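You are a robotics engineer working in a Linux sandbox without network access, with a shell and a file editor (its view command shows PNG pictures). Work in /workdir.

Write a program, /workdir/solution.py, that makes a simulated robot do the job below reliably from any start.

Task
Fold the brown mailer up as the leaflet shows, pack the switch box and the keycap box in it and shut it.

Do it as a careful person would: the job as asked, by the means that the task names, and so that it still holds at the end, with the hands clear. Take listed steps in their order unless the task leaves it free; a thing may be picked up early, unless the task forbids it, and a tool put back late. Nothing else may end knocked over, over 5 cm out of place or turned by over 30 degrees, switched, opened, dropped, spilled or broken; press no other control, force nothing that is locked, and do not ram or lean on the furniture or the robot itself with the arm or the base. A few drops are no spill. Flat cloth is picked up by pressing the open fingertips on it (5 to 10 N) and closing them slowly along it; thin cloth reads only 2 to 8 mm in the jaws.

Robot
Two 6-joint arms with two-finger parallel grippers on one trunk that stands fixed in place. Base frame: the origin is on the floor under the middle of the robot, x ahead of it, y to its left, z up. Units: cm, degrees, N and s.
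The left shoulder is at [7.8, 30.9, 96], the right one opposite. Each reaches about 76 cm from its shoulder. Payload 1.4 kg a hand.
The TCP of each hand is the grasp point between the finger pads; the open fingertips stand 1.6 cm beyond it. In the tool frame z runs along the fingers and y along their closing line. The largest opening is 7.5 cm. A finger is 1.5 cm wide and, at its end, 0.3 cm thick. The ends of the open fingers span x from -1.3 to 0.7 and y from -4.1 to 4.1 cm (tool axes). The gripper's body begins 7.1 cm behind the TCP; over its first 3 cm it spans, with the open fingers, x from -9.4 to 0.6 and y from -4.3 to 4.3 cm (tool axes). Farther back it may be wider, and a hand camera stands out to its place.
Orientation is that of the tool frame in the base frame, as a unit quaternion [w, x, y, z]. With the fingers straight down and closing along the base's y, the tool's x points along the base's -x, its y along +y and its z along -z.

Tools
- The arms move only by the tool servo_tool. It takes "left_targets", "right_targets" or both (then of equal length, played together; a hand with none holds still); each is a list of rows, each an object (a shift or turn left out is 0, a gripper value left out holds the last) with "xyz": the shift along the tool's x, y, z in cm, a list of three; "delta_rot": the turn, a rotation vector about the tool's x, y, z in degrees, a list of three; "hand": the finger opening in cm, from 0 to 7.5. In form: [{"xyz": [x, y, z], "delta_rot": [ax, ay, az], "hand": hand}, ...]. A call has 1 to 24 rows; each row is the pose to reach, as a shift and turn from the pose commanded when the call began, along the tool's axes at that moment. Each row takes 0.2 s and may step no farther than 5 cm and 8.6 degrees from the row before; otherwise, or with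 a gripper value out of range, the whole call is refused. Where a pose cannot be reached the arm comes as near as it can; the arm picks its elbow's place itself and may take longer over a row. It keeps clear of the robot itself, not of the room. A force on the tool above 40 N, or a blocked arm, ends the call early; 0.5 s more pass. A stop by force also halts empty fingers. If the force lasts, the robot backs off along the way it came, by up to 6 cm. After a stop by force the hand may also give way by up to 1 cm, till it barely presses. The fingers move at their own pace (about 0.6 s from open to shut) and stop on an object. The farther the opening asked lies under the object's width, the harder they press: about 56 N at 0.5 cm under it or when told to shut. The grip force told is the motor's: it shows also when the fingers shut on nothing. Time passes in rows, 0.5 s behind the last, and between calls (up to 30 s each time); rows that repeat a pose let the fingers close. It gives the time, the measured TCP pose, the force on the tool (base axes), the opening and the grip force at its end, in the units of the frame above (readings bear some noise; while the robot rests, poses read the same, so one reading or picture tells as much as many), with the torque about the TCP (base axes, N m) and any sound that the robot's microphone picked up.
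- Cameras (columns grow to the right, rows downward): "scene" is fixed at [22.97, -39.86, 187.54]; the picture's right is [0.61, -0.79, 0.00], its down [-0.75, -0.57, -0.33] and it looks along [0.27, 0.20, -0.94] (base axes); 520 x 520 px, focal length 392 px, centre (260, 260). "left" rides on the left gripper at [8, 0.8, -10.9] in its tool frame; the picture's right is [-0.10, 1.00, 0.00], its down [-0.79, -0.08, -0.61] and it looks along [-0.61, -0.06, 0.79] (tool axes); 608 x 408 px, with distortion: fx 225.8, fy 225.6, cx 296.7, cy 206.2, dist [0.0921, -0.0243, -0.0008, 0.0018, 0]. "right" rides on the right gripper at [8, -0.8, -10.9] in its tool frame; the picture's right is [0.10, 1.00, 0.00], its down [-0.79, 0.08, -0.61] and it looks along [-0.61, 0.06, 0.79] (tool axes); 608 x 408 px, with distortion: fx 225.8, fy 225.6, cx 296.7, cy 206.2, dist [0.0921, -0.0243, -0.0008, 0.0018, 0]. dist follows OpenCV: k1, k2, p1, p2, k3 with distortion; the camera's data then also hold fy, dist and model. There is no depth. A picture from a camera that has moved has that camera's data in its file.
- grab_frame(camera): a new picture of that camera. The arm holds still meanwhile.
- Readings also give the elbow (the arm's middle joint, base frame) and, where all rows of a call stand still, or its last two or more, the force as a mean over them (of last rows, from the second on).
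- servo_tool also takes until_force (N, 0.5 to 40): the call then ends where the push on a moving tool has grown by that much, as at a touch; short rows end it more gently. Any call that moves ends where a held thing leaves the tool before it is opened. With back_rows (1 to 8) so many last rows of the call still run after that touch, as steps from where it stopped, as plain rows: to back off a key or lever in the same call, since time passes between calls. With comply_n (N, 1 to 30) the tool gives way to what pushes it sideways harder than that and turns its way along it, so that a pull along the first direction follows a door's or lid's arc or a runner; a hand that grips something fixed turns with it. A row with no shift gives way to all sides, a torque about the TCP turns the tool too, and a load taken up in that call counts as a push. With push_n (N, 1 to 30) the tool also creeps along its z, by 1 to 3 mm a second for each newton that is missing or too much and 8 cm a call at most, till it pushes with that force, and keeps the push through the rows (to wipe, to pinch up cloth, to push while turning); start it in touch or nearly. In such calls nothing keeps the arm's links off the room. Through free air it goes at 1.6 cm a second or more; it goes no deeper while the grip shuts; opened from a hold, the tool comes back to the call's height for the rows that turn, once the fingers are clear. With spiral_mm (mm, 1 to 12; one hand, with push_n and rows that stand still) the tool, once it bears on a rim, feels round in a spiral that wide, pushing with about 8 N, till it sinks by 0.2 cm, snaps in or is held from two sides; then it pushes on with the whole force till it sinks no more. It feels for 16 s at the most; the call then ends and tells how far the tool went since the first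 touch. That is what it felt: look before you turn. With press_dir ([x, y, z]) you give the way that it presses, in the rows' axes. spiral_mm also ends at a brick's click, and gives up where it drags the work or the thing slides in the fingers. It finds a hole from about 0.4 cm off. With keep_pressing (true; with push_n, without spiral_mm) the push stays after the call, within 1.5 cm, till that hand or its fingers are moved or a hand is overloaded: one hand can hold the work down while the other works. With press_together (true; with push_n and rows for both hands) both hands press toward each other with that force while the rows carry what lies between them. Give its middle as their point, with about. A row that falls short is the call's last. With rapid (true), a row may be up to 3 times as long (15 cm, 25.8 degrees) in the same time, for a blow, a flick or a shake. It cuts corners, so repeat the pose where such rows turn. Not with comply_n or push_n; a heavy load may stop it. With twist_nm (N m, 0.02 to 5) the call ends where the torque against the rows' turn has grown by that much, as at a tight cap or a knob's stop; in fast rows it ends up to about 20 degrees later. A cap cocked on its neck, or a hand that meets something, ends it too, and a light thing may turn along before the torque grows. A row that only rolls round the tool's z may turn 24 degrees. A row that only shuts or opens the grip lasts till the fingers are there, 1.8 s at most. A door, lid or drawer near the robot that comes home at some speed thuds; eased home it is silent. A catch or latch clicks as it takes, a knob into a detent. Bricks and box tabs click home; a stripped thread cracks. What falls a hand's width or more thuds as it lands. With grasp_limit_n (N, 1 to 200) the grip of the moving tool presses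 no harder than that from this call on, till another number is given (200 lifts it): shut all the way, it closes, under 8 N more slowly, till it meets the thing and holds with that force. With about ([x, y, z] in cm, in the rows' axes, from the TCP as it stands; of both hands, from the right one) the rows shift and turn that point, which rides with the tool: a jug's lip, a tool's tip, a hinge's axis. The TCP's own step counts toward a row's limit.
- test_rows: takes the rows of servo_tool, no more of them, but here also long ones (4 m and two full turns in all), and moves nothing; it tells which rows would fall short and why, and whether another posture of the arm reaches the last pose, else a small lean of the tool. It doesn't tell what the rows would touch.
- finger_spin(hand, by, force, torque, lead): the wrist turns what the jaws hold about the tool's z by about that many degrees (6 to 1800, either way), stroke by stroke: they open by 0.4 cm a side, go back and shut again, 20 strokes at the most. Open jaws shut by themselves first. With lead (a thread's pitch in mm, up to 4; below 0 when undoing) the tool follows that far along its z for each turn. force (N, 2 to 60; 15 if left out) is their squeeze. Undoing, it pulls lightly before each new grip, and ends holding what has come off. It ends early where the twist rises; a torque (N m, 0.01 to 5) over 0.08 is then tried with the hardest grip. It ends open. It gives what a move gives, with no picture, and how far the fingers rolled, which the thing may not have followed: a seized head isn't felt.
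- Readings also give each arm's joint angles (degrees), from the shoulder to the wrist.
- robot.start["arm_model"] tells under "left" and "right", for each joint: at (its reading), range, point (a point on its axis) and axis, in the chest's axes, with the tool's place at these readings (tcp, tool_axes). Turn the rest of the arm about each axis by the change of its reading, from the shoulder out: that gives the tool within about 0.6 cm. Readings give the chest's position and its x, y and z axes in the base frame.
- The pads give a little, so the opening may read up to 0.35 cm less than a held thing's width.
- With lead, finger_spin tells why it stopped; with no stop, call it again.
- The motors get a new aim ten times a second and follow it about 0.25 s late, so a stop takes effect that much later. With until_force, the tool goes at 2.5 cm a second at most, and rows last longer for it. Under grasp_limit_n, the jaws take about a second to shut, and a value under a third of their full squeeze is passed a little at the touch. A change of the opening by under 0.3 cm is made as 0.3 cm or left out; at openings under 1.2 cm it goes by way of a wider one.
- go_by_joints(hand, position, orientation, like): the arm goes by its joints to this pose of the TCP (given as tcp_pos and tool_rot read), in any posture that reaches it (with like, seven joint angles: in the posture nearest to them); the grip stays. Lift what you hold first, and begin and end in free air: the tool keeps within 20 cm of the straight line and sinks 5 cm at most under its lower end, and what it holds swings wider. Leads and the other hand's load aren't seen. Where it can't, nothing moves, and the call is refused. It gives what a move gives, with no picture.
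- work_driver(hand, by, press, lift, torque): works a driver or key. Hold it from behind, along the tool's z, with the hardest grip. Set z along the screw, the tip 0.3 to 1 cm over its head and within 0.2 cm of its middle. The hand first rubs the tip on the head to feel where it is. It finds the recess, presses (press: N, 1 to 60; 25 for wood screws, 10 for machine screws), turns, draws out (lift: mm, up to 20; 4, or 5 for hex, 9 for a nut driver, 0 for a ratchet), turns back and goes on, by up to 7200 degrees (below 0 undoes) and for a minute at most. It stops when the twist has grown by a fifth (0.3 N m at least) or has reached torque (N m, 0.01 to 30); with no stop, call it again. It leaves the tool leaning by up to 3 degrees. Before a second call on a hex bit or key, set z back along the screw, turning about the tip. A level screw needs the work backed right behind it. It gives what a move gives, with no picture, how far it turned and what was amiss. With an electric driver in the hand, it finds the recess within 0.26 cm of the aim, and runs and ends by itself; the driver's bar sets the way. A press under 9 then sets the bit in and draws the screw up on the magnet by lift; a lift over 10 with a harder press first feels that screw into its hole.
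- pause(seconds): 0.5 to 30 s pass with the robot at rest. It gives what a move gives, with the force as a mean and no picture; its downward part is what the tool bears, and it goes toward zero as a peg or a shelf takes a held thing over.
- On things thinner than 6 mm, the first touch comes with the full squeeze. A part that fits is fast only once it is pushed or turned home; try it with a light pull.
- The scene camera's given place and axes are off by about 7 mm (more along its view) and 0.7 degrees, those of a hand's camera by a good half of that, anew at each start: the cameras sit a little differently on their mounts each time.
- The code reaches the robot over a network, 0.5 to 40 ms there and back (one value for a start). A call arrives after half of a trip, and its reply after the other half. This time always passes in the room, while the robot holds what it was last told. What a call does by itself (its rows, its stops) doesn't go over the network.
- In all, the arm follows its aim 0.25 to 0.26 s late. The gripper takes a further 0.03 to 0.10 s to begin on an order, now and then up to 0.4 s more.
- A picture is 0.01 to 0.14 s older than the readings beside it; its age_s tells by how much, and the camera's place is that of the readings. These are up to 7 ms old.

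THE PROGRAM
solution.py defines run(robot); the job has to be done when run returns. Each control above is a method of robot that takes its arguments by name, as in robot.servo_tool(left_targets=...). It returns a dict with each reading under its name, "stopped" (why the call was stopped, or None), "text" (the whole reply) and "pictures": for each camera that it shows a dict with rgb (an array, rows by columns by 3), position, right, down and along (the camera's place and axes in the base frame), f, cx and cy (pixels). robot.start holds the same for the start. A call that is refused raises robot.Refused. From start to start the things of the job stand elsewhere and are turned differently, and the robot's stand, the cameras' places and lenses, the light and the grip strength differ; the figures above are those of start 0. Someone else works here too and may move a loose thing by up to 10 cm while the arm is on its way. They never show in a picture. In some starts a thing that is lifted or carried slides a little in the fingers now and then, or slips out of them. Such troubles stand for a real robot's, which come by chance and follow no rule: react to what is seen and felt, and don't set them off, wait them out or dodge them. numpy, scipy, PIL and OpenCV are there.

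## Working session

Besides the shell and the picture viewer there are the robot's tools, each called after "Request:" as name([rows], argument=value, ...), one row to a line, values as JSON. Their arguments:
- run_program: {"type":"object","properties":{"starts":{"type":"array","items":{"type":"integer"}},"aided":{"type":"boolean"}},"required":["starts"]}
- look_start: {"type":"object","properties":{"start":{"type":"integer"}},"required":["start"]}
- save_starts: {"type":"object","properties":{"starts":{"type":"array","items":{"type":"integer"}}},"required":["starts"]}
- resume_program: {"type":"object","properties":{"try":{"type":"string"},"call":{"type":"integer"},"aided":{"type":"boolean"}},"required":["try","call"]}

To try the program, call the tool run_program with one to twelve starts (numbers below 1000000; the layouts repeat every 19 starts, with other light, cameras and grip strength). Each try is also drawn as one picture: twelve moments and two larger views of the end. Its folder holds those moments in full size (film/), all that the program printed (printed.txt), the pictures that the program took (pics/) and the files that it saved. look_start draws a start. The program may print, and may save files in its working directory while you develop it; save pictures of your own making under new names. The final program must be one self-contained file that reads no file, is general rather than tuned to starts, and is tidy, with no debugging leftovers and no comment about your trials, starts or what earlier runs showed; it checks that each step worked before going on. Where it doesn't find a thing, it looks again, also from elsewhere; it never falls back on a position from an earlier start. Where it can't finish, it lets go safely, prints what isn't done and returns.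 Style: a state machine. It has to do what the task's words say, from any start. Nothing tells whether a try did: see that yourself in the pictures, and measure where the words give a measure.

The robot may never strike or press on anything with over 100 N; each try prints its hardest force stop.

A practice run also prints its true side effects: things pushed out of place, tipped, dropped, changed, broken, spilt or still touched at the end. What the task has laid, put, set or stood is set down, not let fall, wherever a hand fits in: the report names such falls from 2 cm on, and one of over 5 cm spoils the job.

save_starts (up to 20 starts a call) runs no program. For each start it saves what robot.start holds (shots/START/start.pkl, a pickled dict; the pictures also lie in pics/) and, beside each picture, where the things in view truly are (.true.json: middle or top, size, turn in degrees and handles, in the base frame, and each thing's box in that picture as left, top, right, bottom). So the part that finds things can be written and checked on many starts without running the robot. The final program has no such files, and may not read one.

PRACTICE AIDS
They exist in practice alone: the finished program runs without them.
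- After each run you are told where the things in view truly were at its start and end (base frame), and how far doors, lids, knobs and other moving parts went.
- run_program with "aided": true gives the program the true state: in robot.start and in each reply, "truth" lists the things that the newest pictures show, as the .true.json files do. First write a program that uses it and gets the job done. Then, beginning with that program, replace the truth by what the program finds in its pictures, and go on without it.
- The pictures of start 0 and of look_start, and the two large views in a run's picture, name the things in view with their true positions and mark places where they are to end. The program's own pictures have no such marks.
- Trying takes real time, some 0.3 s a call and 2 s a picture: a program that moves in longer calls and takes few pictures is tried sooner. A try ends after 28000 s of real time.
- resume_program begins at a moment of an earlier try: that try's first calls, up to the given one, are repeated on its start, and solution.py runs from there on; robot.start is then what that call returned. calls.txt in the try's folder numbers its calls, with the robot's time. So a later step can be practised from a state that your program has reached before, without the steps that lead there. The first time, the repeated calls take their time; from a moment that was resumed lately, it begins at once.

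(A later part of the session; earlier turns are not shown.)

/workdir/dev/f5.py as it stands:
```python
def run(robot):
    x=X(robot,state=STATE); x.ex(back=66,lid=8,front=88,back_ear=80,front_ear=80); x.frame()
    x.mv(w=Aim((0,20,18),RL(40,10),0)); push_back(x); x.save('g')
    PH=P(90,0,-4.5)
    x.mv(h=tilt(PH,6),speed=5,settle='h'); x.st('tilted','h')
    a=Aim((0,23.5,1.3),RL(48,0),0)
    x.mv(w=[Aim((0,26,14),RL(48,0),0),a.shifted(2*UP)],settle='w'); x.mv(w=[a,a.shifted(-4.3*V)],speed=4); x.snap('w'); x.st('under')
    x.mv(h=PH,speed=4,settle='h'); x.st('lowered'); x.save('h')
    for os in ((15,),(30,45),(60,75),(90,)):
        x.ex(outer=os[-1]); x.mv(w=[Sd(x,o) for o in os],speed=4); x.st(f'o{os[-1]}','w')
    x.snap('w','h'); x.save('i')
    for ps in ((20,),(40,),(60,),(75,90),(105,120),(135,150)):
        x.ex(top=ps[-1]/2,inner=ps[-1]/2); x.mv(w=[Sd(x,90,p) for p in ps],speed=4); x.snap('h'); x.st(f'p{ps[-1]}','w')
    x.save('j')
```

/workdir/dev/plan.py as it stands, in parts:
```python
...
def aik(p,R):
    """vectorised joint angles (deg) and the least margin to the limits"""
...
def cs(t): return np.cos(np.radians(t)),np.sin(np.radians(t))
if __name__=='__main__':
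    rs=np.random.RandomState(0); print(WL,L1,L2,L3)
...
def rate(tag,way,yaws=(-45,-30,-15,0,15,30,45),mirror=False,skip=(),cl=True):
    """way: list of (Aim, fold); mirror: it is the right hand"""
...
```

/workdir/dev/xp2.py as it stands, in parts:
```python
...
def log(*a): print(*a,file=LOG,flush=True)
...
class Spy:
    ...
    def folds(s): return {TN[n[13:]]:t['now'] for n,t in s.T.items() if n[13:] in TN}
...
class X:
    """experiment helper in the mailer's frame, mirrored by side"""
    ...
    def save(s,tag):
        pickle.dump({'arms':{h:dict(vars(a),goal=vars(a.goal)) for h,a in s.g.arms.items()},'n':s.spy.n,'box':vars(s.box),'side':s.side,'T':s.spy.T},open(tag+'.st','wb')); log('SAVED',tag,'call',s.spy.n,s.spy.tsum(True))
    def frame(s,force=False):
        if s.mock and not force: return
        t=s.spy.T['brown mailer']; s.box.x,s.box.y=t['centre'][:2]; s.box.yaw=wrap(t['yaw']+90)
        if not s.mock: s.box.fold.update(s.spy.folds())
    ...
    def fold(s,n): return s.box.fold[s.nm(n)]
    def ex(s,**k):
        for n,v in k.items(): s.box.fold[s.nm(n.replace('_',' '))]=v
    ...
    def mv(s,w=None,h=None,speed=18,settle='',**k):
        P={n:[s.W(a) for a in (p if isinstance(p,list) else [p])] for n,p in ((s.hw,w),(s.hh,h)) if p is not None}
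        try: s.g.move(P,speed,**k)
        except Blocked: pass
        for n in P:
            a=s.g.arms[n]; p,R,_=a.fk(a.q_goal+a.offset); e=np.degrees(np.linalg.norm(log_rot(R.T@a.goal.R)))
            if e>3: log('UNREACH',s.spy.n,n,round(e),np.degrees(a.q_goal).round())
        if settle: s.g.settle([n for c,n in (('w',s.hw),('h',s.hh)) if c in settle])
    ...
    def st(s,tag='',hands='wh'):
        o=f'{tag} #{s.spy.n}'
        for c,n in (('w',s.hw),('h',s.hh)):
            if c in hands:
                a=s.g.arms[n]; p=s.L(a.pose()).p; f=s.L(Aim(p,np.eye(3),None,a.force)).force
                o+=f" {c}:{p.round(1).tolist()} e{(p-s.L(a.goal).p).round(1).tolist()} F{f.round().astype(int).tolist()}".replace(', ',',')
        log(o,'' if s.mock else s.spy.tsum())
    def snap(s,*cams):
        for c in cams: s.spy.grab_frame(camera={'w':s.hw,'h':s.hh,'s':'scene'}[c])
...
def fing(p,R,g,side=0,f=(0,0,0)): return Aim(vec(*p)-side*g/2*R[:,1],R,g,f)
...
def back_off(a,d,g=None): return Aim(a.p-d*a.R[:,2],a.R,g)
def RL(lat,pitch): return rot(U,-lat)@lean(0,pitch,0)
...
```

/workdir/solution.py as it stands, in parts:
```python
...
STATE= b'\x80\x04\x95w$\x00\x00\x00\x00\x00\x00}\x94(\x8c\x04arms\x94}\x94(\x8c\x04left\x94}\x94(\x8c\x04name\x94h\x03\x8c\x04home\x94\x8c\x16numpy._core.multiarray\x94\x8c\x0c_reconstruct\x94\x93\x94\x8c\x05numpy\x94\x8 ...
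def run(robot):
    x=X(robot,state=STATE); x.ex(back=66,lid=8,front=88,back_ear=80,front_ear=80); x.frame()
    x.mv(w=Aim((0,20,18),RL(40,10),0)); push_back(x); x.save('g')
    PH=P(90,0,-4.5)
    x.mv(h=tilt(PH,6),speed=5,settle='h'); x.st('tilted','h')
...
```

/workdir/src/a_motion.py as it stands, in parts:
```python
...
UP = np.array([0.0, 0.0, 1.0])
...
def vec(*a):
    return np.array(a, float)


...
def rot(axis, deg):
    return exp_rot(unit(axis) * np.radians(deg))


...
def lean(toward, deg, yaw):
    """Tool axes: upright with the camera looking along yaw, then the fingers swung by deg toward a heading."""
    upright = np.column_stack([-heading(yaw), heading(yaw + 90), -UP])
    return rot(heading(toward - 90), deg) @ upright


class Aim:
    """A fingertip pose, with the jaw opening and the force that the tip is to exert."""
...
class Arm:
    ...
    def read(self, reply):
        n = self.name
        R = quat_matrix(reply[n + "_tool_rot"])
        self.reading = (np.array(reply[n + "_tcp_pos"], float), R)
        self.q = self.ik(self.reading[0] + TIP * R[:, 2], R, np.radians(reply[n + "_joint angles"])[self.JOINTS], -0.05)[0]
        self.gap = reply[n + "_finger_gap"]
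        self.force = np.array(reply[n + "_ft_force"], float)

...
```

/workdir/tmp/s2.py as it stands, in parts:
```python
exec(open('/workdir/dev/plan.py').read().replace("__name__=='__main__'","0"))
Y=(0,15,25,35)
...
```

View /workdir/tmp/a.png

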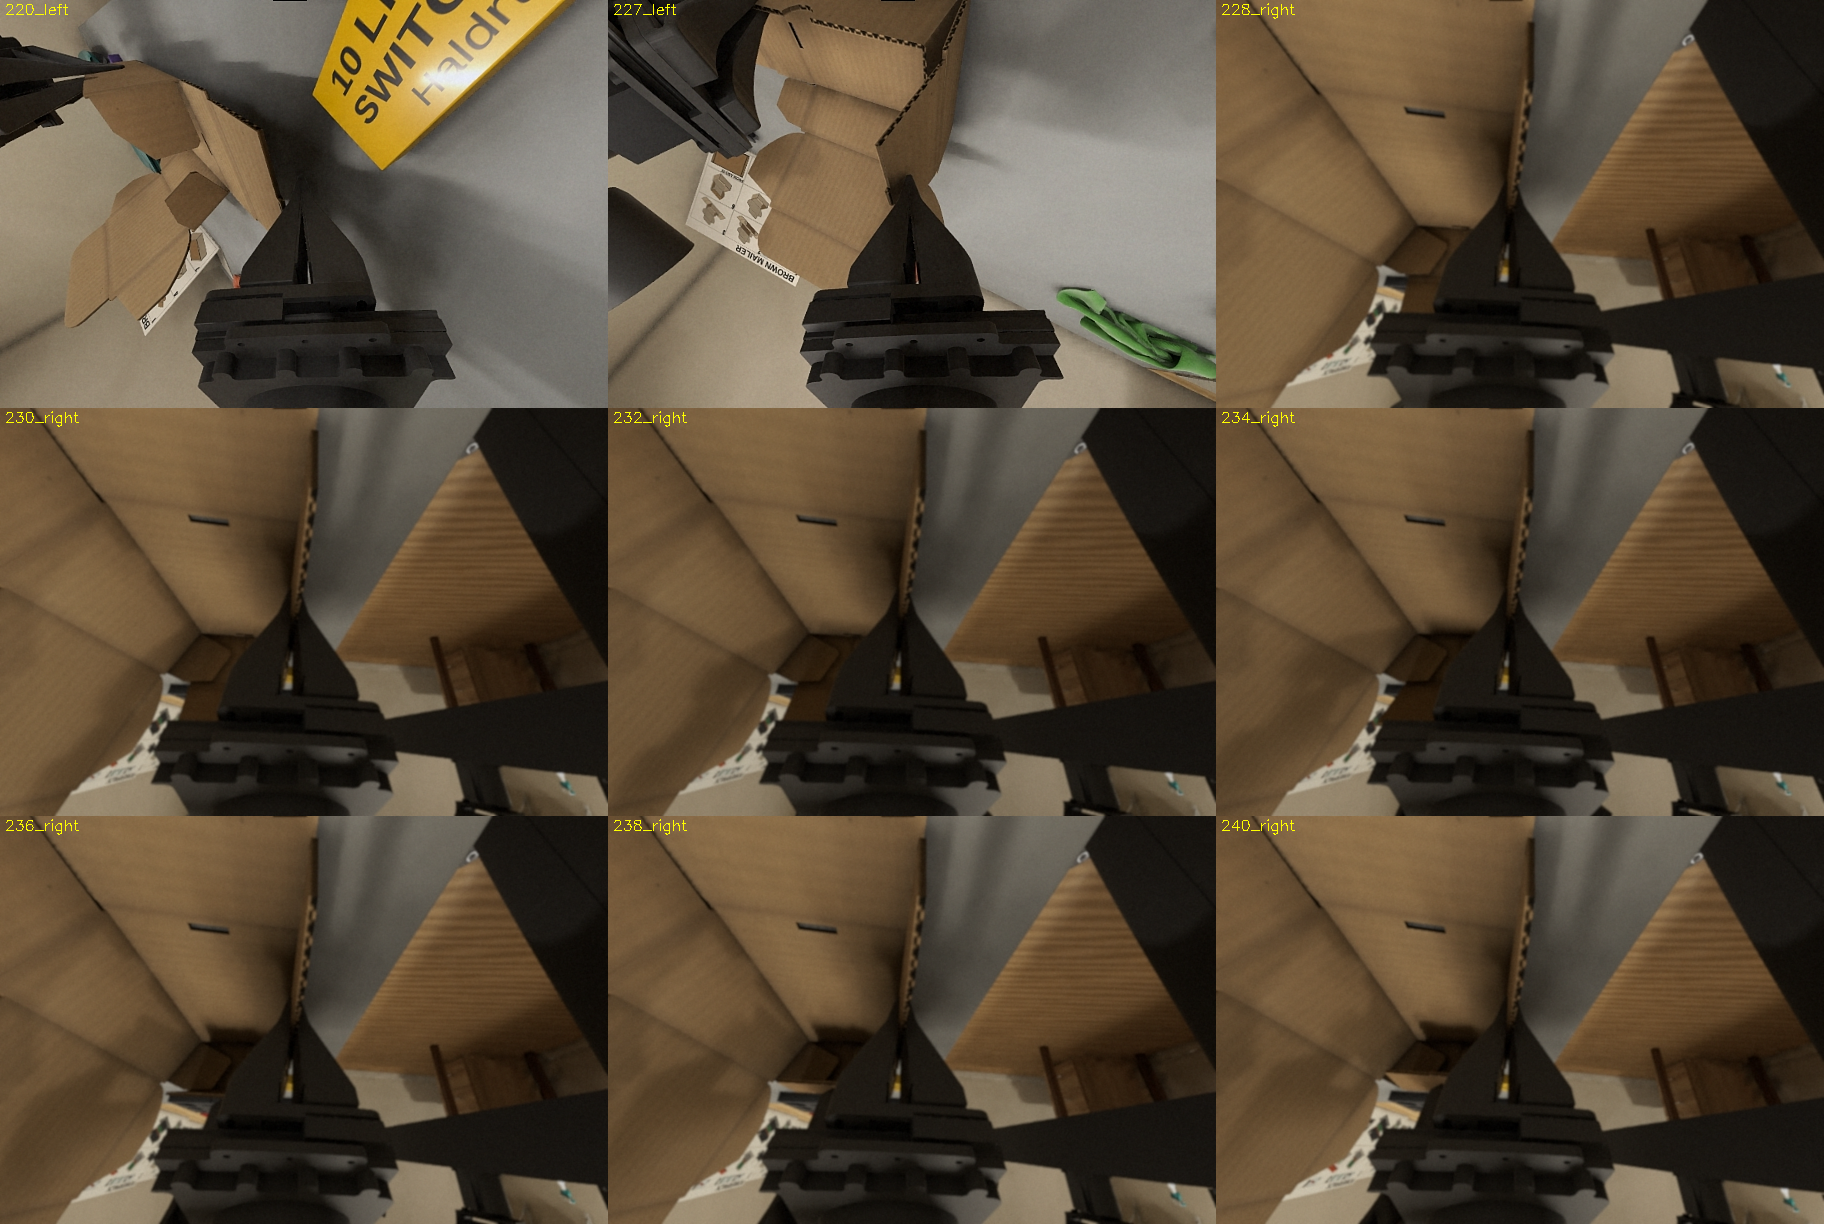

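```bash
cd /workdir && cat > tmp/s3.py <<'EOF'
exec(open('/workdir/dev/plan.py').read().replace("__name__=='__main__'","0"))
def reach(p,Rs,yaw,xs=(39,45),ys=(-2,2)):
    B=rot(UP,yaw); return np.min([aik(np.broadcast_to(p,(len(Rs),3))@B.T+(x,y,74),B@Rs)[1] for x in xs for y in ys],0)
Y=(-40,-20,0,20,40)
# left hand pinching the lid from above / side
for roll in (-90,90):
  for ln in (0,20,40,60):
    for v in (4,):
        W=[]
        for b in (66,80,90,100,108):
            R=rot(V,90-b)@lean(-90,ln,roll); W.append((Aim(vec(5.15,v,.15)+rot(V,-b)@vec(17,0,0),R,0),{}))
        rate(f'roll{roll} lean{ln}',W,Y,cl=False)
print('fork with fixed pitch')
for pit in (0,15,30):
  for ln in (0,25):
    W=[(Aim(vec(5.15,4,.15)+rot(V,-b)@vec(18,0,0),rot(V,-pit)@lean(-90,ln,-90),0),{}) for b in (66,80,90,100,108)]
    rate(f'pit{pit} lean{ln}',W,Y,cl=False)
print(L1,L2,L3,WL,np.degrees(A.limits))
EOF
python3 tmp/s3.py
```

```text
roll-90 lean0 -40:-50@0 -20:-50@0 0:-50@0 20:-50@0 40:-50@0
roll-90 lean20 -40:-50@0 -20:-50@0 0:-50@0 20:-50@0 40:-50@0
roll-90 lean40 -40:-50@0 -20:-50@0 0:-50@0 20:-50@0 40:33@4
roll-90 lean60 -40:-50@0 -20:-50@0 0:-50@0 20:14@4 40:11@4
roll90 lean0 -40:-50@0 -20:-50@0 0:-50@0 20:-50@0 40:-60@4
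roll90 lean20 -40:-50@0 -20:-50@0 0:-50@0 20:-50@0 40:-56@4
roll90 lean40 -40:-50@0 -20:-50@0 0:-50@0 20:-23@4 40:-48@4
roll90 lean60 -40:-50@0 -20:-50@0 0:-50@0 20:-32@0 40:-59@0
fork with fixed pitch
pit0 lean0 -40:-50@0 -20:-50@0 0:-50@0 20:-50@0 40:-50@0
pit0 lean25 -40:-50@0 -20:-50@0 0:-50@0 20:-50@0 40:35@0
pit15 lean0 -40:-50@0 -20:-50@0 0:-50@0 20:-50@0 40:-50@0
pit15 lean25 -40:-50@0 -20:-50@0 0:6@0 20:39@0 40:46@2
pit30 lean0 -40:10@0 -20:8@0 0:6@0 20:3@0 40:-6@0
pit30 lean25 -40:-50@0 -20:31@0 0:37@4 20:40@4 40:50@0
26.396766641449 25.224529240368696 7.404347439680545 [ -4.4    0.   -18.03] [[-148.  173.]
 [ -88.  118.]
 [   2.  175.]
 [ -88.   88.]
 [   2.  178.]
 [-118.  118.]]
```

```bash
cd /workdir && cat >> dev/xp2.py <<'EOF'
def Tp(b,r=19.,g=6,pit=32):
    return fing(vec(5.15,3,.15)+rot(V,-b)@vec(r,0,-.15)+vec(1.,0,0),rot(V,-pit)@lean(-90,22,-90),g,1)
def push_back(x):
    B=x.fold('back')+.7*x.fold('lid'); a=Tp(B-10)
    x.mv(w=[back_off(Tp(B+8,r=21),3,6),a],settle='w'); x.mv(w=[Tp(b) for b in (B,(B+100)/2,100)],speed=6); x.snap('w'); x.st('pushed back','w'); x.ex(back=82)
    x.mv(w=[Tp(82),back_off(Tp(82),5)],speed=10); x.snap('w'); x.st('off','w')
EOF
sed -i 's/x.mv(w=Aim((0,20,18),RL(40,10),0)); push_back(x)/x.mv(w=[Aim((-4,16,22),RL(30,30),0),back_off(Tp(90,r=21),5)]); push_back(x); x.mv(w=Aim((-2,18,22),RL(30,30),0))/; s/(135,150)):/(135,150),(165,180)):/' dev/f5.py; dev/mk f5 runs/033_start18/f.st; python3 - <<'EOF'
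exec(open('/workdir/dev/plan.py').read().replace("__name__=='__main__'","0"))
print(rot(V,-32)@lean(-90,22,-90))
EOF
```

```text
CLOSE 168 {lf:T: 0.5}|pushed back #169|CLOSE 170 {lf:T: 0.8}|off #171|SAVED g call 172 M45.3,-0.2,0.2 -1 B=66 be+=79 F=88 fe+=80 L=8|CLOSE 173 {rf:F: 0.5}|tilted #176|under #182|CLOSE 183 {rf:F: 0.5}|CLOSE 184 {rf:F: 0.5}|CLOSE 185 {rf:F: 0.5}|CLOSE 186 {rf:F: 0.5}|lowered #186|SAVED h call 186 M45.3,-0.2,0.2 -1 B=66 be+=79 F=88 fe+=80 L=8|o15 #187|o45 #188|o75 #189|o90 #190|SAVED i call 192 M45.3,-0.2,0.2 -1 B=66 be+=79 F=88 fe+=80 L=8|p20 #194|p40 #196|p60 #198|p90 #200|p120 #202|p150 #204|CLOSE 205 {lf:t+: 0.5, lf:i+: 0.5}|p180 #206|SAVED j call 206 M45.3,-0.2,0.2 -1 B=66 be+=79 F=88 fe+=80 L=8|

[[ 0.2   0.85  0.49]
 [ 0.93  0.   -0.37]
 [-0.32  0.53 -0.79]]
```

Request:
resume_program(try="033_start18", call=162, aided=true)

```text
start 18: the program ran to its end; ended at 617 s after 41 calls; force stops 0; side effects: mailer front is still touched; mailer left roll is still touched; mailer left inner is still touched; picture: runs/036_start18/film.png
truly, at the start (base frame, cm): brown mailer middle [46.7, -5.1, 74.1], turned -65.0 degrees; switch box middle [43.2, 23.0, 74.8], turned 169.0 degrees; brown mailer inside top [47.1, -4.9, 74.3], turned -65.0 degrees; keycap box middle [44.4, -28.8, 74.8], turned -149.0 degrees; screen spray middle [44.0, 45.6, 79.5], turned -90.0 degrees; air blower middle [43.5, 52.3, 79.8], turned -90.0 degrees; red lens brush middle [43.0, 58.8, 78.8], turned -90.0 degrees; putty pot middle [52.5, 48.3, 76.9], turned -90.0 degrees; folded teal t-shirt middle [56.4, -52.6, 76.9], turned -89.0 degrees; lens fluid bottle middle [53.0, 55.3, 77.4], turned -90.0 degrees; folded black t-shirt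 middle [58.1, -52.1, 74.9], turned -91.0 degrees; cleaning caddy middle [53.3, 52.8, 75.2], turned -90.0 degrees; brown mailer left inner wall middle [39.2, 11.3, 74.1], turned to -0.0 degrees (shut 90.0, open 0.0); brown mailer left wall top middle [40.5, 8.5, 74.1], turned to -0.0 degrees (shut 90.0, open 0.0); brown mailer right front ear middle [44.1, -18.2, 74.1], turned to -0.0 degrees (shut 90.0, open 0.0)
truly, at the end (base frame, cm): brown mailer middle [47.0, -0.6, 74.2], turned -93.0 degrees; switch box middle [38.1, 25.3, 74.8], turned 146.0 degrees; brown mailer inside top [47.4, -0.6, 74.3], turned -93.0 degrees; keycap box middle [43.8, -29.1, 74.8], turned -144.0 degrees; brown mailer left wall top middle [47.4, 7.9, 80.1], turned to 68.7 degrees (shut 90.0, open 0.0); brown mailer left inner wall middle [47.3, 4.8, 80.0], turned to 24.8 degrees (shut 90.0, open 0.0); brown mailer left outer wall middle [47.5, 8.2, 77.1], turned to 90.5 degrees (shut 90.0, open 0.0); brown mailer right front ear middle [41.0, -11.0, 77.0], turned to -0.9 degrees (shut 90.0, open 0.0); brown mailer front wall middle [41.7, -0.3, 77.1], turned to 86.5 degrees (shut 90.0, open 0.0); brown mailer left back ear middle [51.6, 7.4, 77.6], turned to 98.2 degrees (shut 90.0, open 0.0); brown mailer left front ear middle [44.4, 8.1, 77.0], turned to 90.1 degrees (shut 90.0, open 0.0); brown mailer right outer wall middle [46.3, -12.3, 74.3], turned to 0.8 degrees (shut 90.0, open 0.0); brown mailer left lid wing middle [56.2, 8.8, 84.3], turned to 0.3 degrees (shut 90.0, open 0.0); brown mailer back wall middle [53.3, -0.9, 76.9], turned to 66.8 degrees (shut 90.0, open 0.0); brown mailer right wall top middle [46.1, -15.5, 74.4], turned to 1.2 degrees (shut 90.0, open 0.0);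 brown mailer lid middle [55.7, -1.0, 84.3], turned to 8.0 degrees (shut 90.0, open 0.0)
truly, parts that move: brown mailer left inner wall turns from 90 (shut) to 0 (open) degrees: -0 at the start, -0 to 24.8 on the way, 24.8 at the end; brown mailer left wall top turns from 90 (shut) to 0 (open) degrees: -0 at the start, -0 to 68.7 on the way, 68.7 at the end; brown mailer right front ear turns from 90 (shut) to 0 (open) degrees: -0 at the start, -1 to -0 on the way, -0.9 at the end; brown mailer front wall turns from 90 (shut) to 0 (open) degrees: 87.9 at the start, 81.7 to 89.3 on the way, 86.5 at the end; brown mailer right outer wall turns from 90 (shut) to 0 (open) degrees: 0.8 at the start, 0.8 to 2.5 on the way, 0.8 at the end; brown mailer left front ear turns from 90 (shut) to 0 (open) degrees: 79.5 at the start, 79.4 to 90.1 on the way, 90.1 at the end; brown mailer right wall top turns from 90 (shut) to 0 (open) degrees: -0.2 at the start, -0.2 to 1.8 on the way, 1.2 at the end; brown mailer left outer wall turns from 90 (shut) to 0 (open) degrees: -0.1 at the start, -0.1 to 90.5 on the way, 90.5 at the end
```

```bash
cd /workdir && dev/see 12 4 60 .7
```

```text
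  call 164 ['stopped in row 3 (left hand): the arm was blocked (arm near the other arm); the commanded pose is now the measured one']
  call 165 ['left hand out of reach, approached as far as the arm can: row 3 (row 3: the arm would meet the other arm; short by 0.9 cm and 0.0 degrees)']
pushed back #166 w:[5.3,3.6,20.6] e[0.0,0.0,0.0] F[-8,4,-3] M45.3,-0.2,0.2 -1 B=67 be+=79 F=88 fe+=80 L=8
  call 167 ['left hand out of reach, approached as far as the arm can: row 1 (row 1: the arm would meet the other arm; short by 2.4 cm and 1.0 degrees)']
off #168 w:[5.3,3.6,20.6] e[0.0,0.0,0.0] F[-5,1,-1] M45.3,-0.2,0.2 -1
SAVED g call 169 M45.3,-0.1,0.2 -1 B=67 be+=79 F=88 fe+=80 L=8
tilted #173 h:[-5.0,-4.9,4.1] e[0.2,-0.0,0.0] F[-3,-2,1] M45.5,-0.2,1.9 -1 t8 F=84 o-=2 t-=2
under #179 w:[0.8,19.4,0.7] e[0.8,0.2,-0.6] F[8,4,-4] h:[-5.0,-4.9,4.1] e[0.2,-0.0,0.0] F[-3,-2,1] M45.5,-0.2,1.9 -1 t8
lowered #183 w:[0.9,19.4,0.7] e[0.9,0.2,-0.6] F[5,3,-2] h:[-4.9,-4.7,2.5] e[0.2,-0.2,0.1] F[-1,-3,4] M45.8,-0.6,0.2 -2 F=89 i+=5 o+=9 t+=5
SAVED h call 183 M45.8,-0.6,0.2 -2 B=67 be+=79 F=89 fe+=79 i+=5 L=8 o+=9 t+=5
o15 #184 w:[1.0,19.4,1.4] e[1.0,0.2,-0.7] F[8,4,-2] M45.8,-0.5,0.2 -2 o+=11
o45 #185 w:[1.0,17.2,6.3] e[1.0,0.5,-0.8] F[0,1,-2] M45.6,-0.2,0.2 -1 fe+=82 i+=10 o+=32 t+=11
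o75 #186 w:[0.9,12.4,9.6] e[0.9,0.3,-0.5] F[6,1,-2] M45.5,-0.2,0.2 -1 fe+=87 i+=7 o+=67 t+=8
o90 #187 w:[0.8,9.8,10.1] e[0.8,0.4,-0.6] F[8,0,-2] M45.5,-0.2,0.1 -1 be+=86 o+=83
SAVED i call 189 M45.5,-0.2,0.1 -1 B=67 be+=86 F=89 fe+=89 i+=6 L=8 o+=83 t+=7
p20 #191 w:[0.8,8.4,10.1] e[0.8,0.5,-0.4] F[1,2,-2] M45.5,-0.2,0.1 -1 be+=90 o+=90
p40 #193 w:[0.8,7.2,9.6] e[0.8,0.7,-0.4] F[-6,5,1] M45.5,-0.2,0.1 -1 i+=13 t+=19
p60 #195 w:[0.9,6.1,8.8] e[0.9,0.8,-0.2] F[-6,5,2] M45.5,-0.2,0.1 -1 be+=92 t+=38
p90 #197 w:[1.2,6.5,6.9] e[1.2,-0.6,0.7] F[-3,2,6] M45.5,-0.2,0.1 -1 i+=15 t+=65
p120 #199 w:[1.3,6.4,6.5] e[1.3,-1.1,2.4] F[-9,3,11] M45.6,-0.2,0.2 -1 be+=97 i+=18
p150 #201 w:[2.3,6.7,6.2] e[2.3,-1.5,3.5] F[-8,3,14] M46.4,-0.3,0.2 -2 F=87 i+=22 t+=68
p180 #203 w:[2.9,7.5,6.1] e[2.9,-1.6,4.2] F[-5,0,18] M47.0,-0.6,0.2 -3 i+=25 o-=1
SAVED j call 203 M47.0,-0.6,0.2 -3 B=67 be+=98 F=86 fe+=90 i+=25 L=8 o+=90 t+=69
```

```bash
cd /workdir && cat >> dev/xp2.py <<'EOF'
def Tp(b,out=0):
    R=RL(48,18); return Aim(vec(5.15,7.3+out,.15)+rot(V,-b)@vec(18.8,0,-.15)+4*R[:,2]-.65*R[:,0],R,0)
def push_back(x):
    B=x.fold('back')+.7*x.fold('lid')
    x.mv(w=[Tp(B-8,out=7)],settle='w'); x.mv(w=[Tp(B-8),Tp(85),Tp(104)],speed=6); x.snap('w'); x.st('pushed back','w'); x.ex(back=82)
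    x.mv(w=[Tp(80),Tp(80,out=7)],speed=10); x.snap('w'); x.st('off','w')
EOF
sed -i 's/x.mv(w=\[Aim((-4,16,22),RL(30,30),0),back_off(Tp(90,r=21),5)\]); push_back(x); x.mv(w=Aim((-2,18,22),RL(30,30),0))/x.mv(w=Aim((-2,17,18),RL(40,20),0)); push_back(x); x.mv(w=Aim((0,20,18),RL(40,10),0))/' dev/f5.py; dev/mk f5 runs/033_start18/f.st
```

```text
CLOSE 168 {lf:T: 0.4}|pushed back #169|CLOSE 170 {lf:T: 0.4}|off #171|SAVED g call 172 M45.3,-0.2,0.2 -1 B=66 be+=79 F=88 fe+=80 L=8|CLOSE 173 {rf:F: 0.5}|tilted #176|under #182|CLOSE 183 {rf:F: 0.5}|CLOSE 184 {rf:F: 0.5}|CLOSE 185 {rf:F: 0.5}|CLOSE 186 {rf:F: 0.5}|lowered #186|SAVED h call 186 M45.3,-0.2,0.2 -1 B=66 be+=79 F=88 fe+=80 L=8|o15 #187|o45 #188|o75 #189|o90 #190|SAVED i call 192 M45.3,-0.2,0.2 -1 B=66 be+=79 F=88 fe+=80 L=8|p20 #194|p40 #196|p60 #198|p90 #200|p120 #202|p150 #204|CLOSE 205 {lf:t+: 0.5, lf:i+: 0.5}|p180 #206|SAVED j call 206 M45.3,-0.2,0.2 -1 B=66 be+=79 F=88 fe+=80 L=8|
```

Request:
resume_program(try="033_start18", call=162, aided=true)

```text
start 18: the program ran to its end; ended at 612 s after 36 calls; force stops 0; side effects: mailer front is still touched; mailer left side is still touched; mailer left inner is still touched; picture: runs/037_start18/film.png
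truly, at the start (base frame, cm): brown mailer middle [46.7, -5.1, 74.1], turned -65.0 degrees; switch box middle [43.2, 23.0, 74.8], turned 169.0 degrees; brown mailer inside top [47.1, -4.9, 74.3], turned -65.0 degrees; keycap box middle [44.4, -28.8, 74.8], turned -149.0 degrees; screen spray middle [44.0, 45.6, 79.5], turned -90.0 degrees; air blower middle [43.5, 52.3, 79.8], turned -90.0 degrees; red lens brush middle [43.0, 58.8, 78.8], turned -90.0 degrees; putty pot middle [52.5, 48.3, 76.9], turned -90.0 degrees; folded teal t-shirt middle [56.4, -52.6, 76.9], turned -89.0 degrees; lens fluid bottle middle [53.0, 55.3, 77.4], turned -90.0 degrees; folded black t-shirt middle [58.1, -52.1, 74.9], turned -91.0 degrees; cleaning caddy middle [53.3, 52.8, 75.2], turned -90.0 degrees; brown mailer left inner wall middle [39.2, 11.3, 74.1], turned to -0.0 degrees (shut 90.0, open 0.0); brown mailer left wall top middle [40.5, 8.5, 74.1], turned to -0.0 degrees (shut 90.0, open 0.0); brown mailer right front ear middle [44.1, -18.2, 74.1], turned to -0.0 degrees (shut 90.0, open 0.0)
truly, at the end (base frame, cm): brown mailer middle [45.5, -0.3, 74.1], turned -91.0 degrees; switch box middle [37.8, 25.5, 74.8], turned 145.0 degrees; brown mailer inside top [45.9, -0.3, 74.3], turned -91.0 degrees; keycap box middle [43.8, -29.1, 74.8], turned -144.0 degrees; brown mailer left inner wall middle [45.7, 6.9, 77.6], turned to 89.0 degrees (shut 90.0, open 0.0); brown mailer left outer wall middle [45.7, 8.6, 77.1], turned to 88.7 degrees (shut 90.0, open 0.0); brown mailer left wall top middle [45.7, 8.3, 80.1], turned to 70.1 degrees (shut 90.0, open 0.0); brown mailer left front ear middle [42.8, 8.3, 76.9], turned to 89.4 degrees (shut 90.0, open 0.0); brown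 mailer left back ear middle [49.2, 8.1, 77.3], turned to 89.2 degrees (shut 90.0, open 0.0); brown mailer right front ear middle [40.1, -10.9, 76.9], turned to -0.9 degrees (shut 90.0, open 0.0); brown mailer front wall middle [40.4, -0.2, 77.0], turned to 89.3 degrees (shut 90.0, open 0.0); brown mailer right outer wall middle [45.3, -12.1, 74.2], turned to 0.8 degrees (shut 90.0, open 0.0); brown mailer left lid wing middle [52.2, 9.3, 84.9], turned to 0.3 degrees (shut 90.0, open 0.0); brown mailer back wall middle [51.2, -0.5, 77.0], turned to 79.0 degrees (shut 90.0, open 0.0); brown mailer right wall top middle [45.2, -15.3, 74.2], turned to 1.3 degrees (shut 90.0, open 0.0); brown mailer lid middle [52.0, -0.5, 84.8], turned to 8.3 degrees (shut 90.0, open 0.0)
truly, parts that move: brown mailer left inner wall turns from 90 (shut) to 0 (open) degrees: -0 at the start, -0 to 89 on the way, 89 at the end; brown mailer left wall top turns from 90 (shut) to 0 (open) degrees: -0 at the start, -0 to 75.1 on the way, 70.1 at the end; brown mailer right front ear turns from 90 (shut) to 0 (open) degrees: -0 at the start, -1 to -0 on the way, -0.9 at the end; brown mailer front wall turns from 90 (shut) to 0 (open) degrees: 87.9 at the start, 84.6 to 89.5 on the way, 89.3 at the end; brown mailer right outer wall turns from 90 (shut) to 0 (open) degrees: 0.8 at the start, 0.8 to 2.7 on the way, 0.8 at the end; brown mailer left front ear turns from 90 (shut) to 0 (open) degrees: 79.5 at the start, 79.4 to 90.1 on the way, 89.4 at the end; brown mailer right wall top turns from 90 (shut) to 0 (open) degrees: -0.2 at the start, -0.2 to 1.8 on the way, 1.3 at the end; brown mailer left outer wall turns from 90 (shut) to 0 (open) degrees: -0.1 at the start, -0.1 to 90.4 on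 the way, 88.7 at the end
```

```bash
cd /workdir && dev/see 12 4 60 .7
```

```text
  call 166 ['the right forearm leant on something, up to 6 N']
pushed back #167 w:[4.6,5.3,16.4] e[2.0,0.7,0.4] F[10,1,-1] M44.9,0.3,0.2 0 B=91 be+=79 F=88 fe+=79 L=8
  call 168 ['the right forearm leant on something, up to 6 N']
off #169 w:[10.4,11.7,16.3] e[-0.0,0.1,0.0] F[2,-1,0] M44.9,0.3,0.2 0 B=82
SAVED g call 170 M44.9,0.3,0.2 0 B=82 be+=79 F=88 fe+=79 L=8
tilted #173 h:[-5.1,-4.9,4.2] e[0.1,-0.0,0.1] F[-6,-2,0] M45.3,-0.1,2.0 -1 t8 F=85 o-=3 t-=2
under #176 w:[0.0,19.5,1.1] e[0.0,0.3,-0.2] F[4,4,-2] h:[-5.0,-5.0,4.2] e[0.1,-0.2,0.1] F[-2,-1,1] M45.4,-0.3,1.9 -1 t8 B=81
lowered #178 w:[0.0,19.4,1.1] e[0.0,0.2,-0.2] F[5,2,-1] h:[-5.1,-4.6,2.4] e[0.0,-0.1,0.1] F[-4,-3,2] M45.5,-0.3,0.2 -1 F=90 i+=5 o+=10 o-=1 t+=6
SAVED h call 178 M45.5,-0.3,0.2 -1 B=80 be+=79 F=90 fe+=79 i+=5 L=8 o+=10 t+=6
o15 #179 w:[0.2,19.4,1.9] e[0.2,0.2,-0.2] F[7,4,-3] M45.5,-0.3,0.2 -1 o+=12
o45 #180 w:[0.3,17.2,6.9] e[0.3,0.5,-0.2] F[7,3,-1] M45.5,-0.4,0.2 -1 fe+=82 i+=10 o+=33 t+=11
o75 #181 w:[0.0,12.5,9.9] e[0.0,0.4,-0.2] F[4,2,0] M45.5,-0.4,0.1 -1 B=79 be+=82 fe+=87 i+=7 o+=66 t+=8
o90 #182 w:[-0.0,9.9,10.5] e[-0.0,0.5,-0.1] F[6,0,0] M45.5,-0.3,0.1 -1 be+=87 o+=80
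SAVED i call 184 M45.5,-0.3,0.1 -1 B=78 be+=87 F=89 fe+=89 i+=7 L=8 o+=80 t+=8
p20 #186 w:[-0.0,8.3,10.6] e[-0.0,0.4,0.0] F[2,0,-3] M45.5,-0.3,0.2 -1 be+=89 o+=90
p40 #188 w:[0.2,7.2,10.1] e[0.2,0.7,0.1] F[-4,5,0] M45.5,-0.3,0.1 -1 i+=12 t+=15
p60 #190 w:[0.3,6.1,9.2] e[0.3,0.8,0.3] F[-6,5,0] M45.5,-0.3,0.1 -1 t+=32
p90 #192 w:[0.6,6.6,7.0] e[0.6,-0.4,0.8] F[0,0,3] M45.5,-0.3,0.1 -1 i+=22 t+=55
p120 #194 w:[0.5,6.6,4.9] e[0.5,-0.8,0.7] F[-6,4,3] M45.5,-0.3,0.1 -1 i+=35 t+=72
p150 #196 w:[0.6,7.2,3.6] e[0.6,-1.0,0.9] F[-3,2,3] M45.5,-0.3,0.1 -1 i+=56 o+=88 t+=75
p180 #198 w:[0.8,8.2,3.0] e[0.8,-0.9,1.1] F[0,-2,4] M45.5,-0.3,0.1 -1 i+=89 t+=70
SAVED j call 198 M45.5,-0.3,0.1 -1 B=79 be+=89 F=89 fe+=89 i+=89 L=8 o+=89 t+=70
```

```bash
cd /workdir && ls runs/037_start18/film; python3 -c "
from PIL import Image
im=Image.open('runs/037_start18/film.png'); print(im.size)"
```

```text
00_577s.png
01_577s.png
02_577s.png
03_608s.png
04_608s.png
05_608s.png
06_608s.png
07_608s.png
08_608s.png
09_612s.png
10_612s.png
11_612s.png
(1280, 1000)
```

View /workdir/runs/037_start18/film.png

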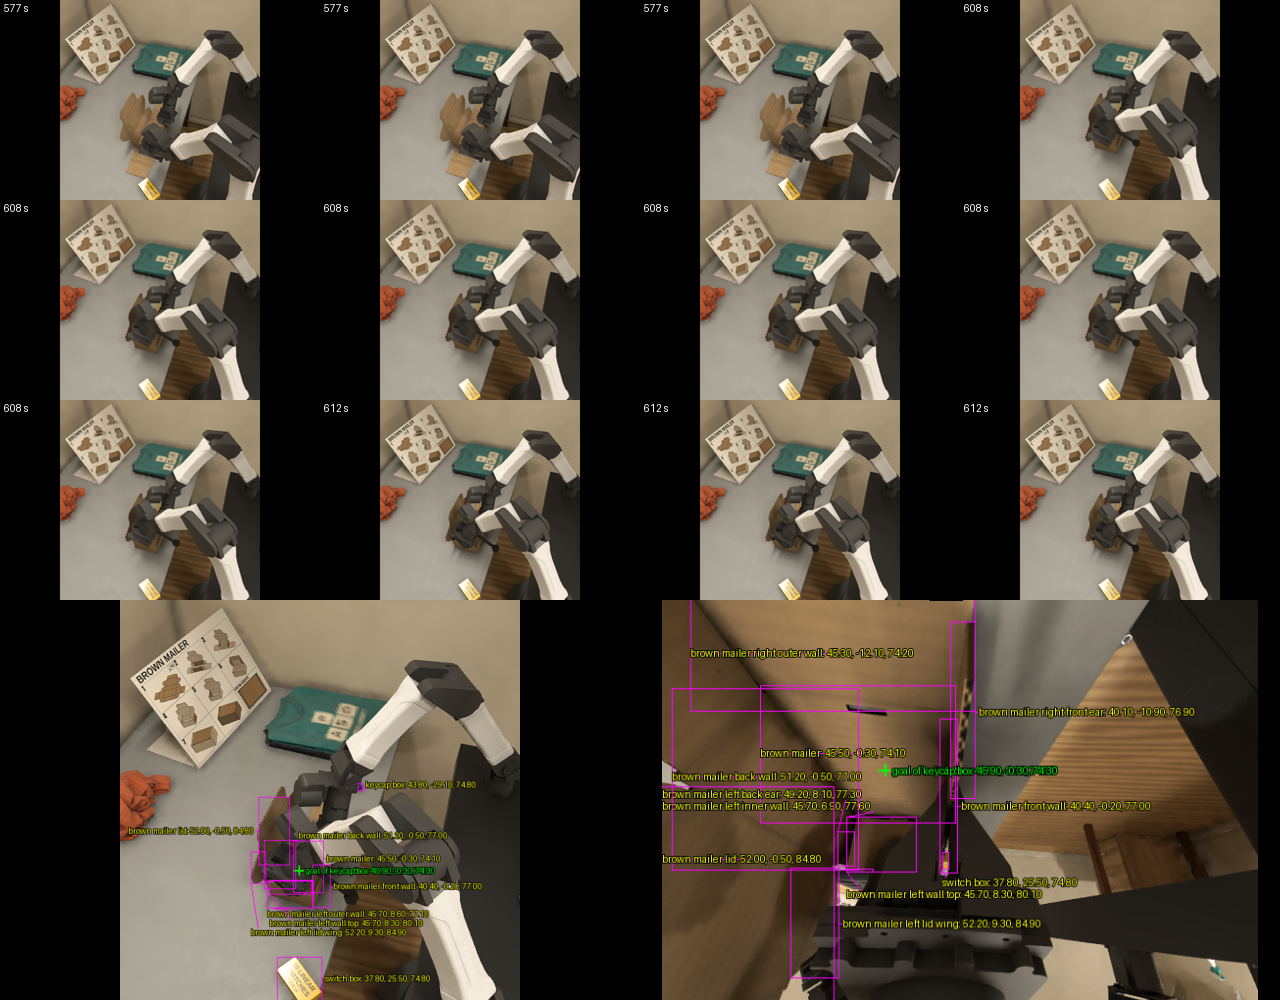

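```bash
cd /workdir && cat > dev/f6.py <<'EOF'
def run(robot):
    x=X(robot,state=STATE); x.frame(); R=RL(0,30)
    for g in (1.6,1.0,0):
        x.mv(w=[Aim((0,8.5,2.0),R,g)]*4); x.snap('h'); x.st(f'g{g}','w'); log(x.g.arms['left'].gap,x.spy.folds())
    x.mv(w=[Aim((0,8.5,2.0),R,4)]*4); x.snap('h'); x.st('open','w')
    x.mv(w=[Aim((-3,8.5,10),R,4),Aim((-3,6,14),RL(0,20),4)]); x.snap('w','h'); x.st('up','w'); x.save('k')
EOF
dev/mk f6 runs/037_start18/j.st
```

```text
CLOSE 199 {lf:fe+: 0.5, lf:o+: 0.8, lf:t+: 0.8, lf:i+: 0.8}|g1.6 #200|1.6 {front: 89.3, front ear-: -0.9, outer-: 0.8, top-: 1.3, back: 79.0, front ear+: 89.4, back ear-: -0.9, inner-: 1.5, outer+: 88.7, top+: 70.1, back ear+: 89.2, lid: 8.3, wing+: 0.3, flap: -0.5, wing-: 0.9, inner+: 89.0}|CLOSE 201 {lf:fe+: 0.4, lf:o+: 0.5, lf:t+: 0.5, lf:i+: 0.5}|g1.0 #202|1.0 {front: 89.3, front ear-: -0.9, outer-: 0.8, top-: 1.3, back: 79.0, front ear+: 89.4, back ear-: -0.9, inner-: 1.5, outer+: 88.7, top+: 70.1, back ear+: 89.2, lid: 8.3, wing+: 0.3, flap: -0.5, wing-: 0.9, inner+: 89.0}|CLOSE 203 {lf:fe+: 0.5, lf:o+: 0.4, lf:t+: 0.4, lf:i+: 0.4}|g0 #204|0.0 {front: 89.3, front ear-: -0.9, outer-: 0.8, top-: 1.3, back: 79.0, front ear+: 89.4, back ear-: -0.9, inner-: 1.5, outer+: 88.7, top+: 70.1, back ear+: 89.2, lid: 8.3, wing+: 0.3, flap: -0.5, wing-: 0.9, inner+: 89.0}|open #206|up #209|SAVED k call 209 M45.5,-0.3,0.1 -1 B=79 be+=89 F=89 fe+=89 i+=89 L=8 o+=89 t+=70|
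```

Request:
resume_program(try="037_start18", call=198, aided=true)

```text
start 18: the program ran to its end; ended at 620 s after 11 calls; force stops 0; side effects: mailer front is still touched; picture: runs/038_start18/film.png
truly, at the start (base frame, cm): brown mailer middle [46.7, -5.1, 74.1], turned -65.0 degrees; switch box middle [43.2, 23.0, 74.8], turned 169.0 degrees; brown mailer inside top [47.1, -4.9, 74.3], turned -65.0 degrees; keycap box middle [44.4, -28.8, 74.8], turned -149.0 degrees; screen spray middle [44.0, 45.6, 79.5], turned -90.0 degrees; air blower middle [43.5, 52.3, 79.8], turned -90.0 degrees; red lens brush middle [43.0, 58.8, 78.8], turned -90.0 degrees; putty pot middle [52.5, 48.3, 76.9], turned -90.0 degrees; folded teal t-shirt middle [56.4, -52.6, 76.9], turned -89.0 degrees; lens fluid bottle middle [53.0, 55.3, 77.4], turned -90.0 degrees; folded black t-shirt middle [58.1, -52.1, 74.9], turned -91.0 degrees; cleaning caddy middle [53.3, 52.8, 75.2], turned -90.0 degrees; brown mailer left inner wall middle [39.2, 11.3, 74.1], turned to -0.0 degrees (shut 90.0, open 0.0); brown mailer left wall top middle [40.5, 8.5, 74.1], turned to -0.0 degrees (shut 90.0, open 0.0); brown mailer right front ear middle [44.1, -18.2, 74.1], turned to -0.0 degrees (shut 90.0, open 0.0)
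truly, at the end (base frame, cm): brown mailer middle [45.5, -0.2, 74.2], turned -91.0 degrees; switch box middle [37.8, 25.5, 74.8], turned 145.0 degrees; brown mailer inside top [45.9, -0.2, 74.3], turned -91.0 degrees; keycap box middle [43.8, -29.1, 74.8], turned -144.0 degrees; brown mailer right front ear middle [40.1, -10.9, 76.9], turned to -0.9 degrees (shut 90.0, open 0.0); brown mailer front wall middle [40.3, -0.1, 77.0], turned to 89.5 degrees (shut 90.0, open 0.0); brown mailer right outer wall middle [45.3, -12.0, 74.2], turned to 0.8 degrees (shut 90.0, open 0.0); brown mailer left inner wall middle [45.6, 9.9, 80.7], turned to 61.3 degrees (shut 90.0, open 0.0); brown mailer right wall top middle [45.2, -15.2, 74.2], turned to 1.3 degrees (shut 90.0, open 0.0); brown mailer left lid wing middle [51.9, 9.5, 84.9], turned to 0.3 degrees (shut 90.0, open 0.0); brown mailer tuck flap middle [52.0, -0.3, 92.4], turned to -0.5 degrees (shut 90.0, open 0.0); brown mailer right back ear middle [50.9, -11.1, 76.9], turned to -0.9 degrees (shut 90.0, open 0.0); brown mailer back wall middle [51.1, -0.3, 77.0], turned to 80.1 degrees (shut 90.0, open 0.0); brown mailer lid middle [51.8, -0.3, 84.9], turned to 8.2 degrees (shut 90.0, open 0.0); brown mailer left front ear middle [42.7, 8.5, 76.9], turned to 85.8 degrees (shut 90.0, open 0.0); brown mailer left wall top middle [45.7, 12.3, 79.0], turned to 38.3 degrees (shut 90.0, open 0.0)
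truly, parts that move: brown mailer left inner wall turns from 90 (shut) to 0 (open) degrees: -0 at the start, -0 to 112.1 on the way, 61.3 at the end; brown mailer left wall top turns from 90 (shut) to 0 (open) degrees: -0 at the start, -0 to 75.1 on the way, 38.3 at the end; brown mailer right front ear turns from 90 (shut) to 0 (open) degrees: -0 at the start, -1 to -0 on the way, -0.9 at the end; brown mailer front wall turns from 90 (shut) to 0 (open) degrees: 87.9 at the start, 84.6 to 89.5 on the way, 89.5 at the end; brown mailer right outer wall turns from 90 (shut) to 0 (open) degrees: 0.8 at the start, 0.8 to 2.7 on the way, 0.8 at the end; brown mailer left front ear turns from 90 (shut) to 0 (open) degrees: 79.5 at the start, 79.4 to 90.1 on the way, 85.8 at the end; brown mailer right wall top turns from 90 (shut) to 0 (open) degrees: -0.2 at the start, -0.2 to 1.8 on the way, 1.3 at the end; brown mailer left outer wall turns from 90 (shut) to 0 (open) degrees: -0.1 at the start, -0.1 to 90.4 on the way, 88.3 at the end
```

```bash
cd /workdir && dev/see 2 2 60 | cut -c1-260
```

```text
g1.6 #200 w:[0.5,8.3,2.9] e[0.5,-0.2,0.9] F[-4,4,3] M45.5,-0.3,0.1 -1 B=79 be+=89 F=89 fe+=89 i+=102 L=8 o+=89 t+=69
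1.49 {'front': 89.4, 'front ear-': -0.9, 'outer-': 0.8, 'top-': 1.3, 'back': 79.3, 'front ear+': 89.4, 'back ear-': -0.9, 'inner-': 1.5, 'outer+': 89.3, 'top+': 68.6, 'back ear+': 89.3, 'lid': 8.3, 'wing+': 0.3, 'flap': 
g1.0 #202 w:[0.5,8.5,2.9] e[0.5,0.0,0.9] F[-4,3,5] M45.5,-0.3,0.1 -1 i+=110
1.02 {'front': 89.4, 'front ear-': -0.9, 'outer-': 0.8, 'top-': 1.3, 'back': 79.7, 'front ear+': 89.5, 'back ear-': -0.9, 'inner-': 1.5, 'outer+': 90.0, 'top+': 67.6, 'back ear+': 90.3, 'lid': 8.3, 'wing+': 0.3, 'flap': 
g0 #204 w:[0.5,8.6,2.9] e[0.5,0.1,0.9] F[-3,3,4] M45.5,-0.3,0.1 -1 i+=112
0.82 {'front': 89.4, 'front ear-': -0.9, 'outer-': 0.8, 'top-': 1.3, 'back': 80.2, 'front ear+': 89.5, 'back ear-': -0.9, 'inner-': 1.5, 'outer+': 90.0, 'top+': 67.9, 'back ear+': 89.7, 'lid': 8.3, 'wing+': 0.3, 'flap': 
open #206 w:[0.5,8.4,2.8] e[0.5,-0.1,0.8] F[-2,1,3] M45.5,-0.3,0.1 -1 i+=96 t+=59
up #209 w:[-3.2,5.9,13.8] e[-0.2,-0.1,-0.2] F[-8,5,-2] M45.5,-0.2,0.2 -1 fe+=86 i+=61 t+=38
SAVED k call 209 M45.5,-0.2,0.2 -1 B=80 be+=89 F=90 fe+=86 i+=61 L=8 o+=88 t+=38
```

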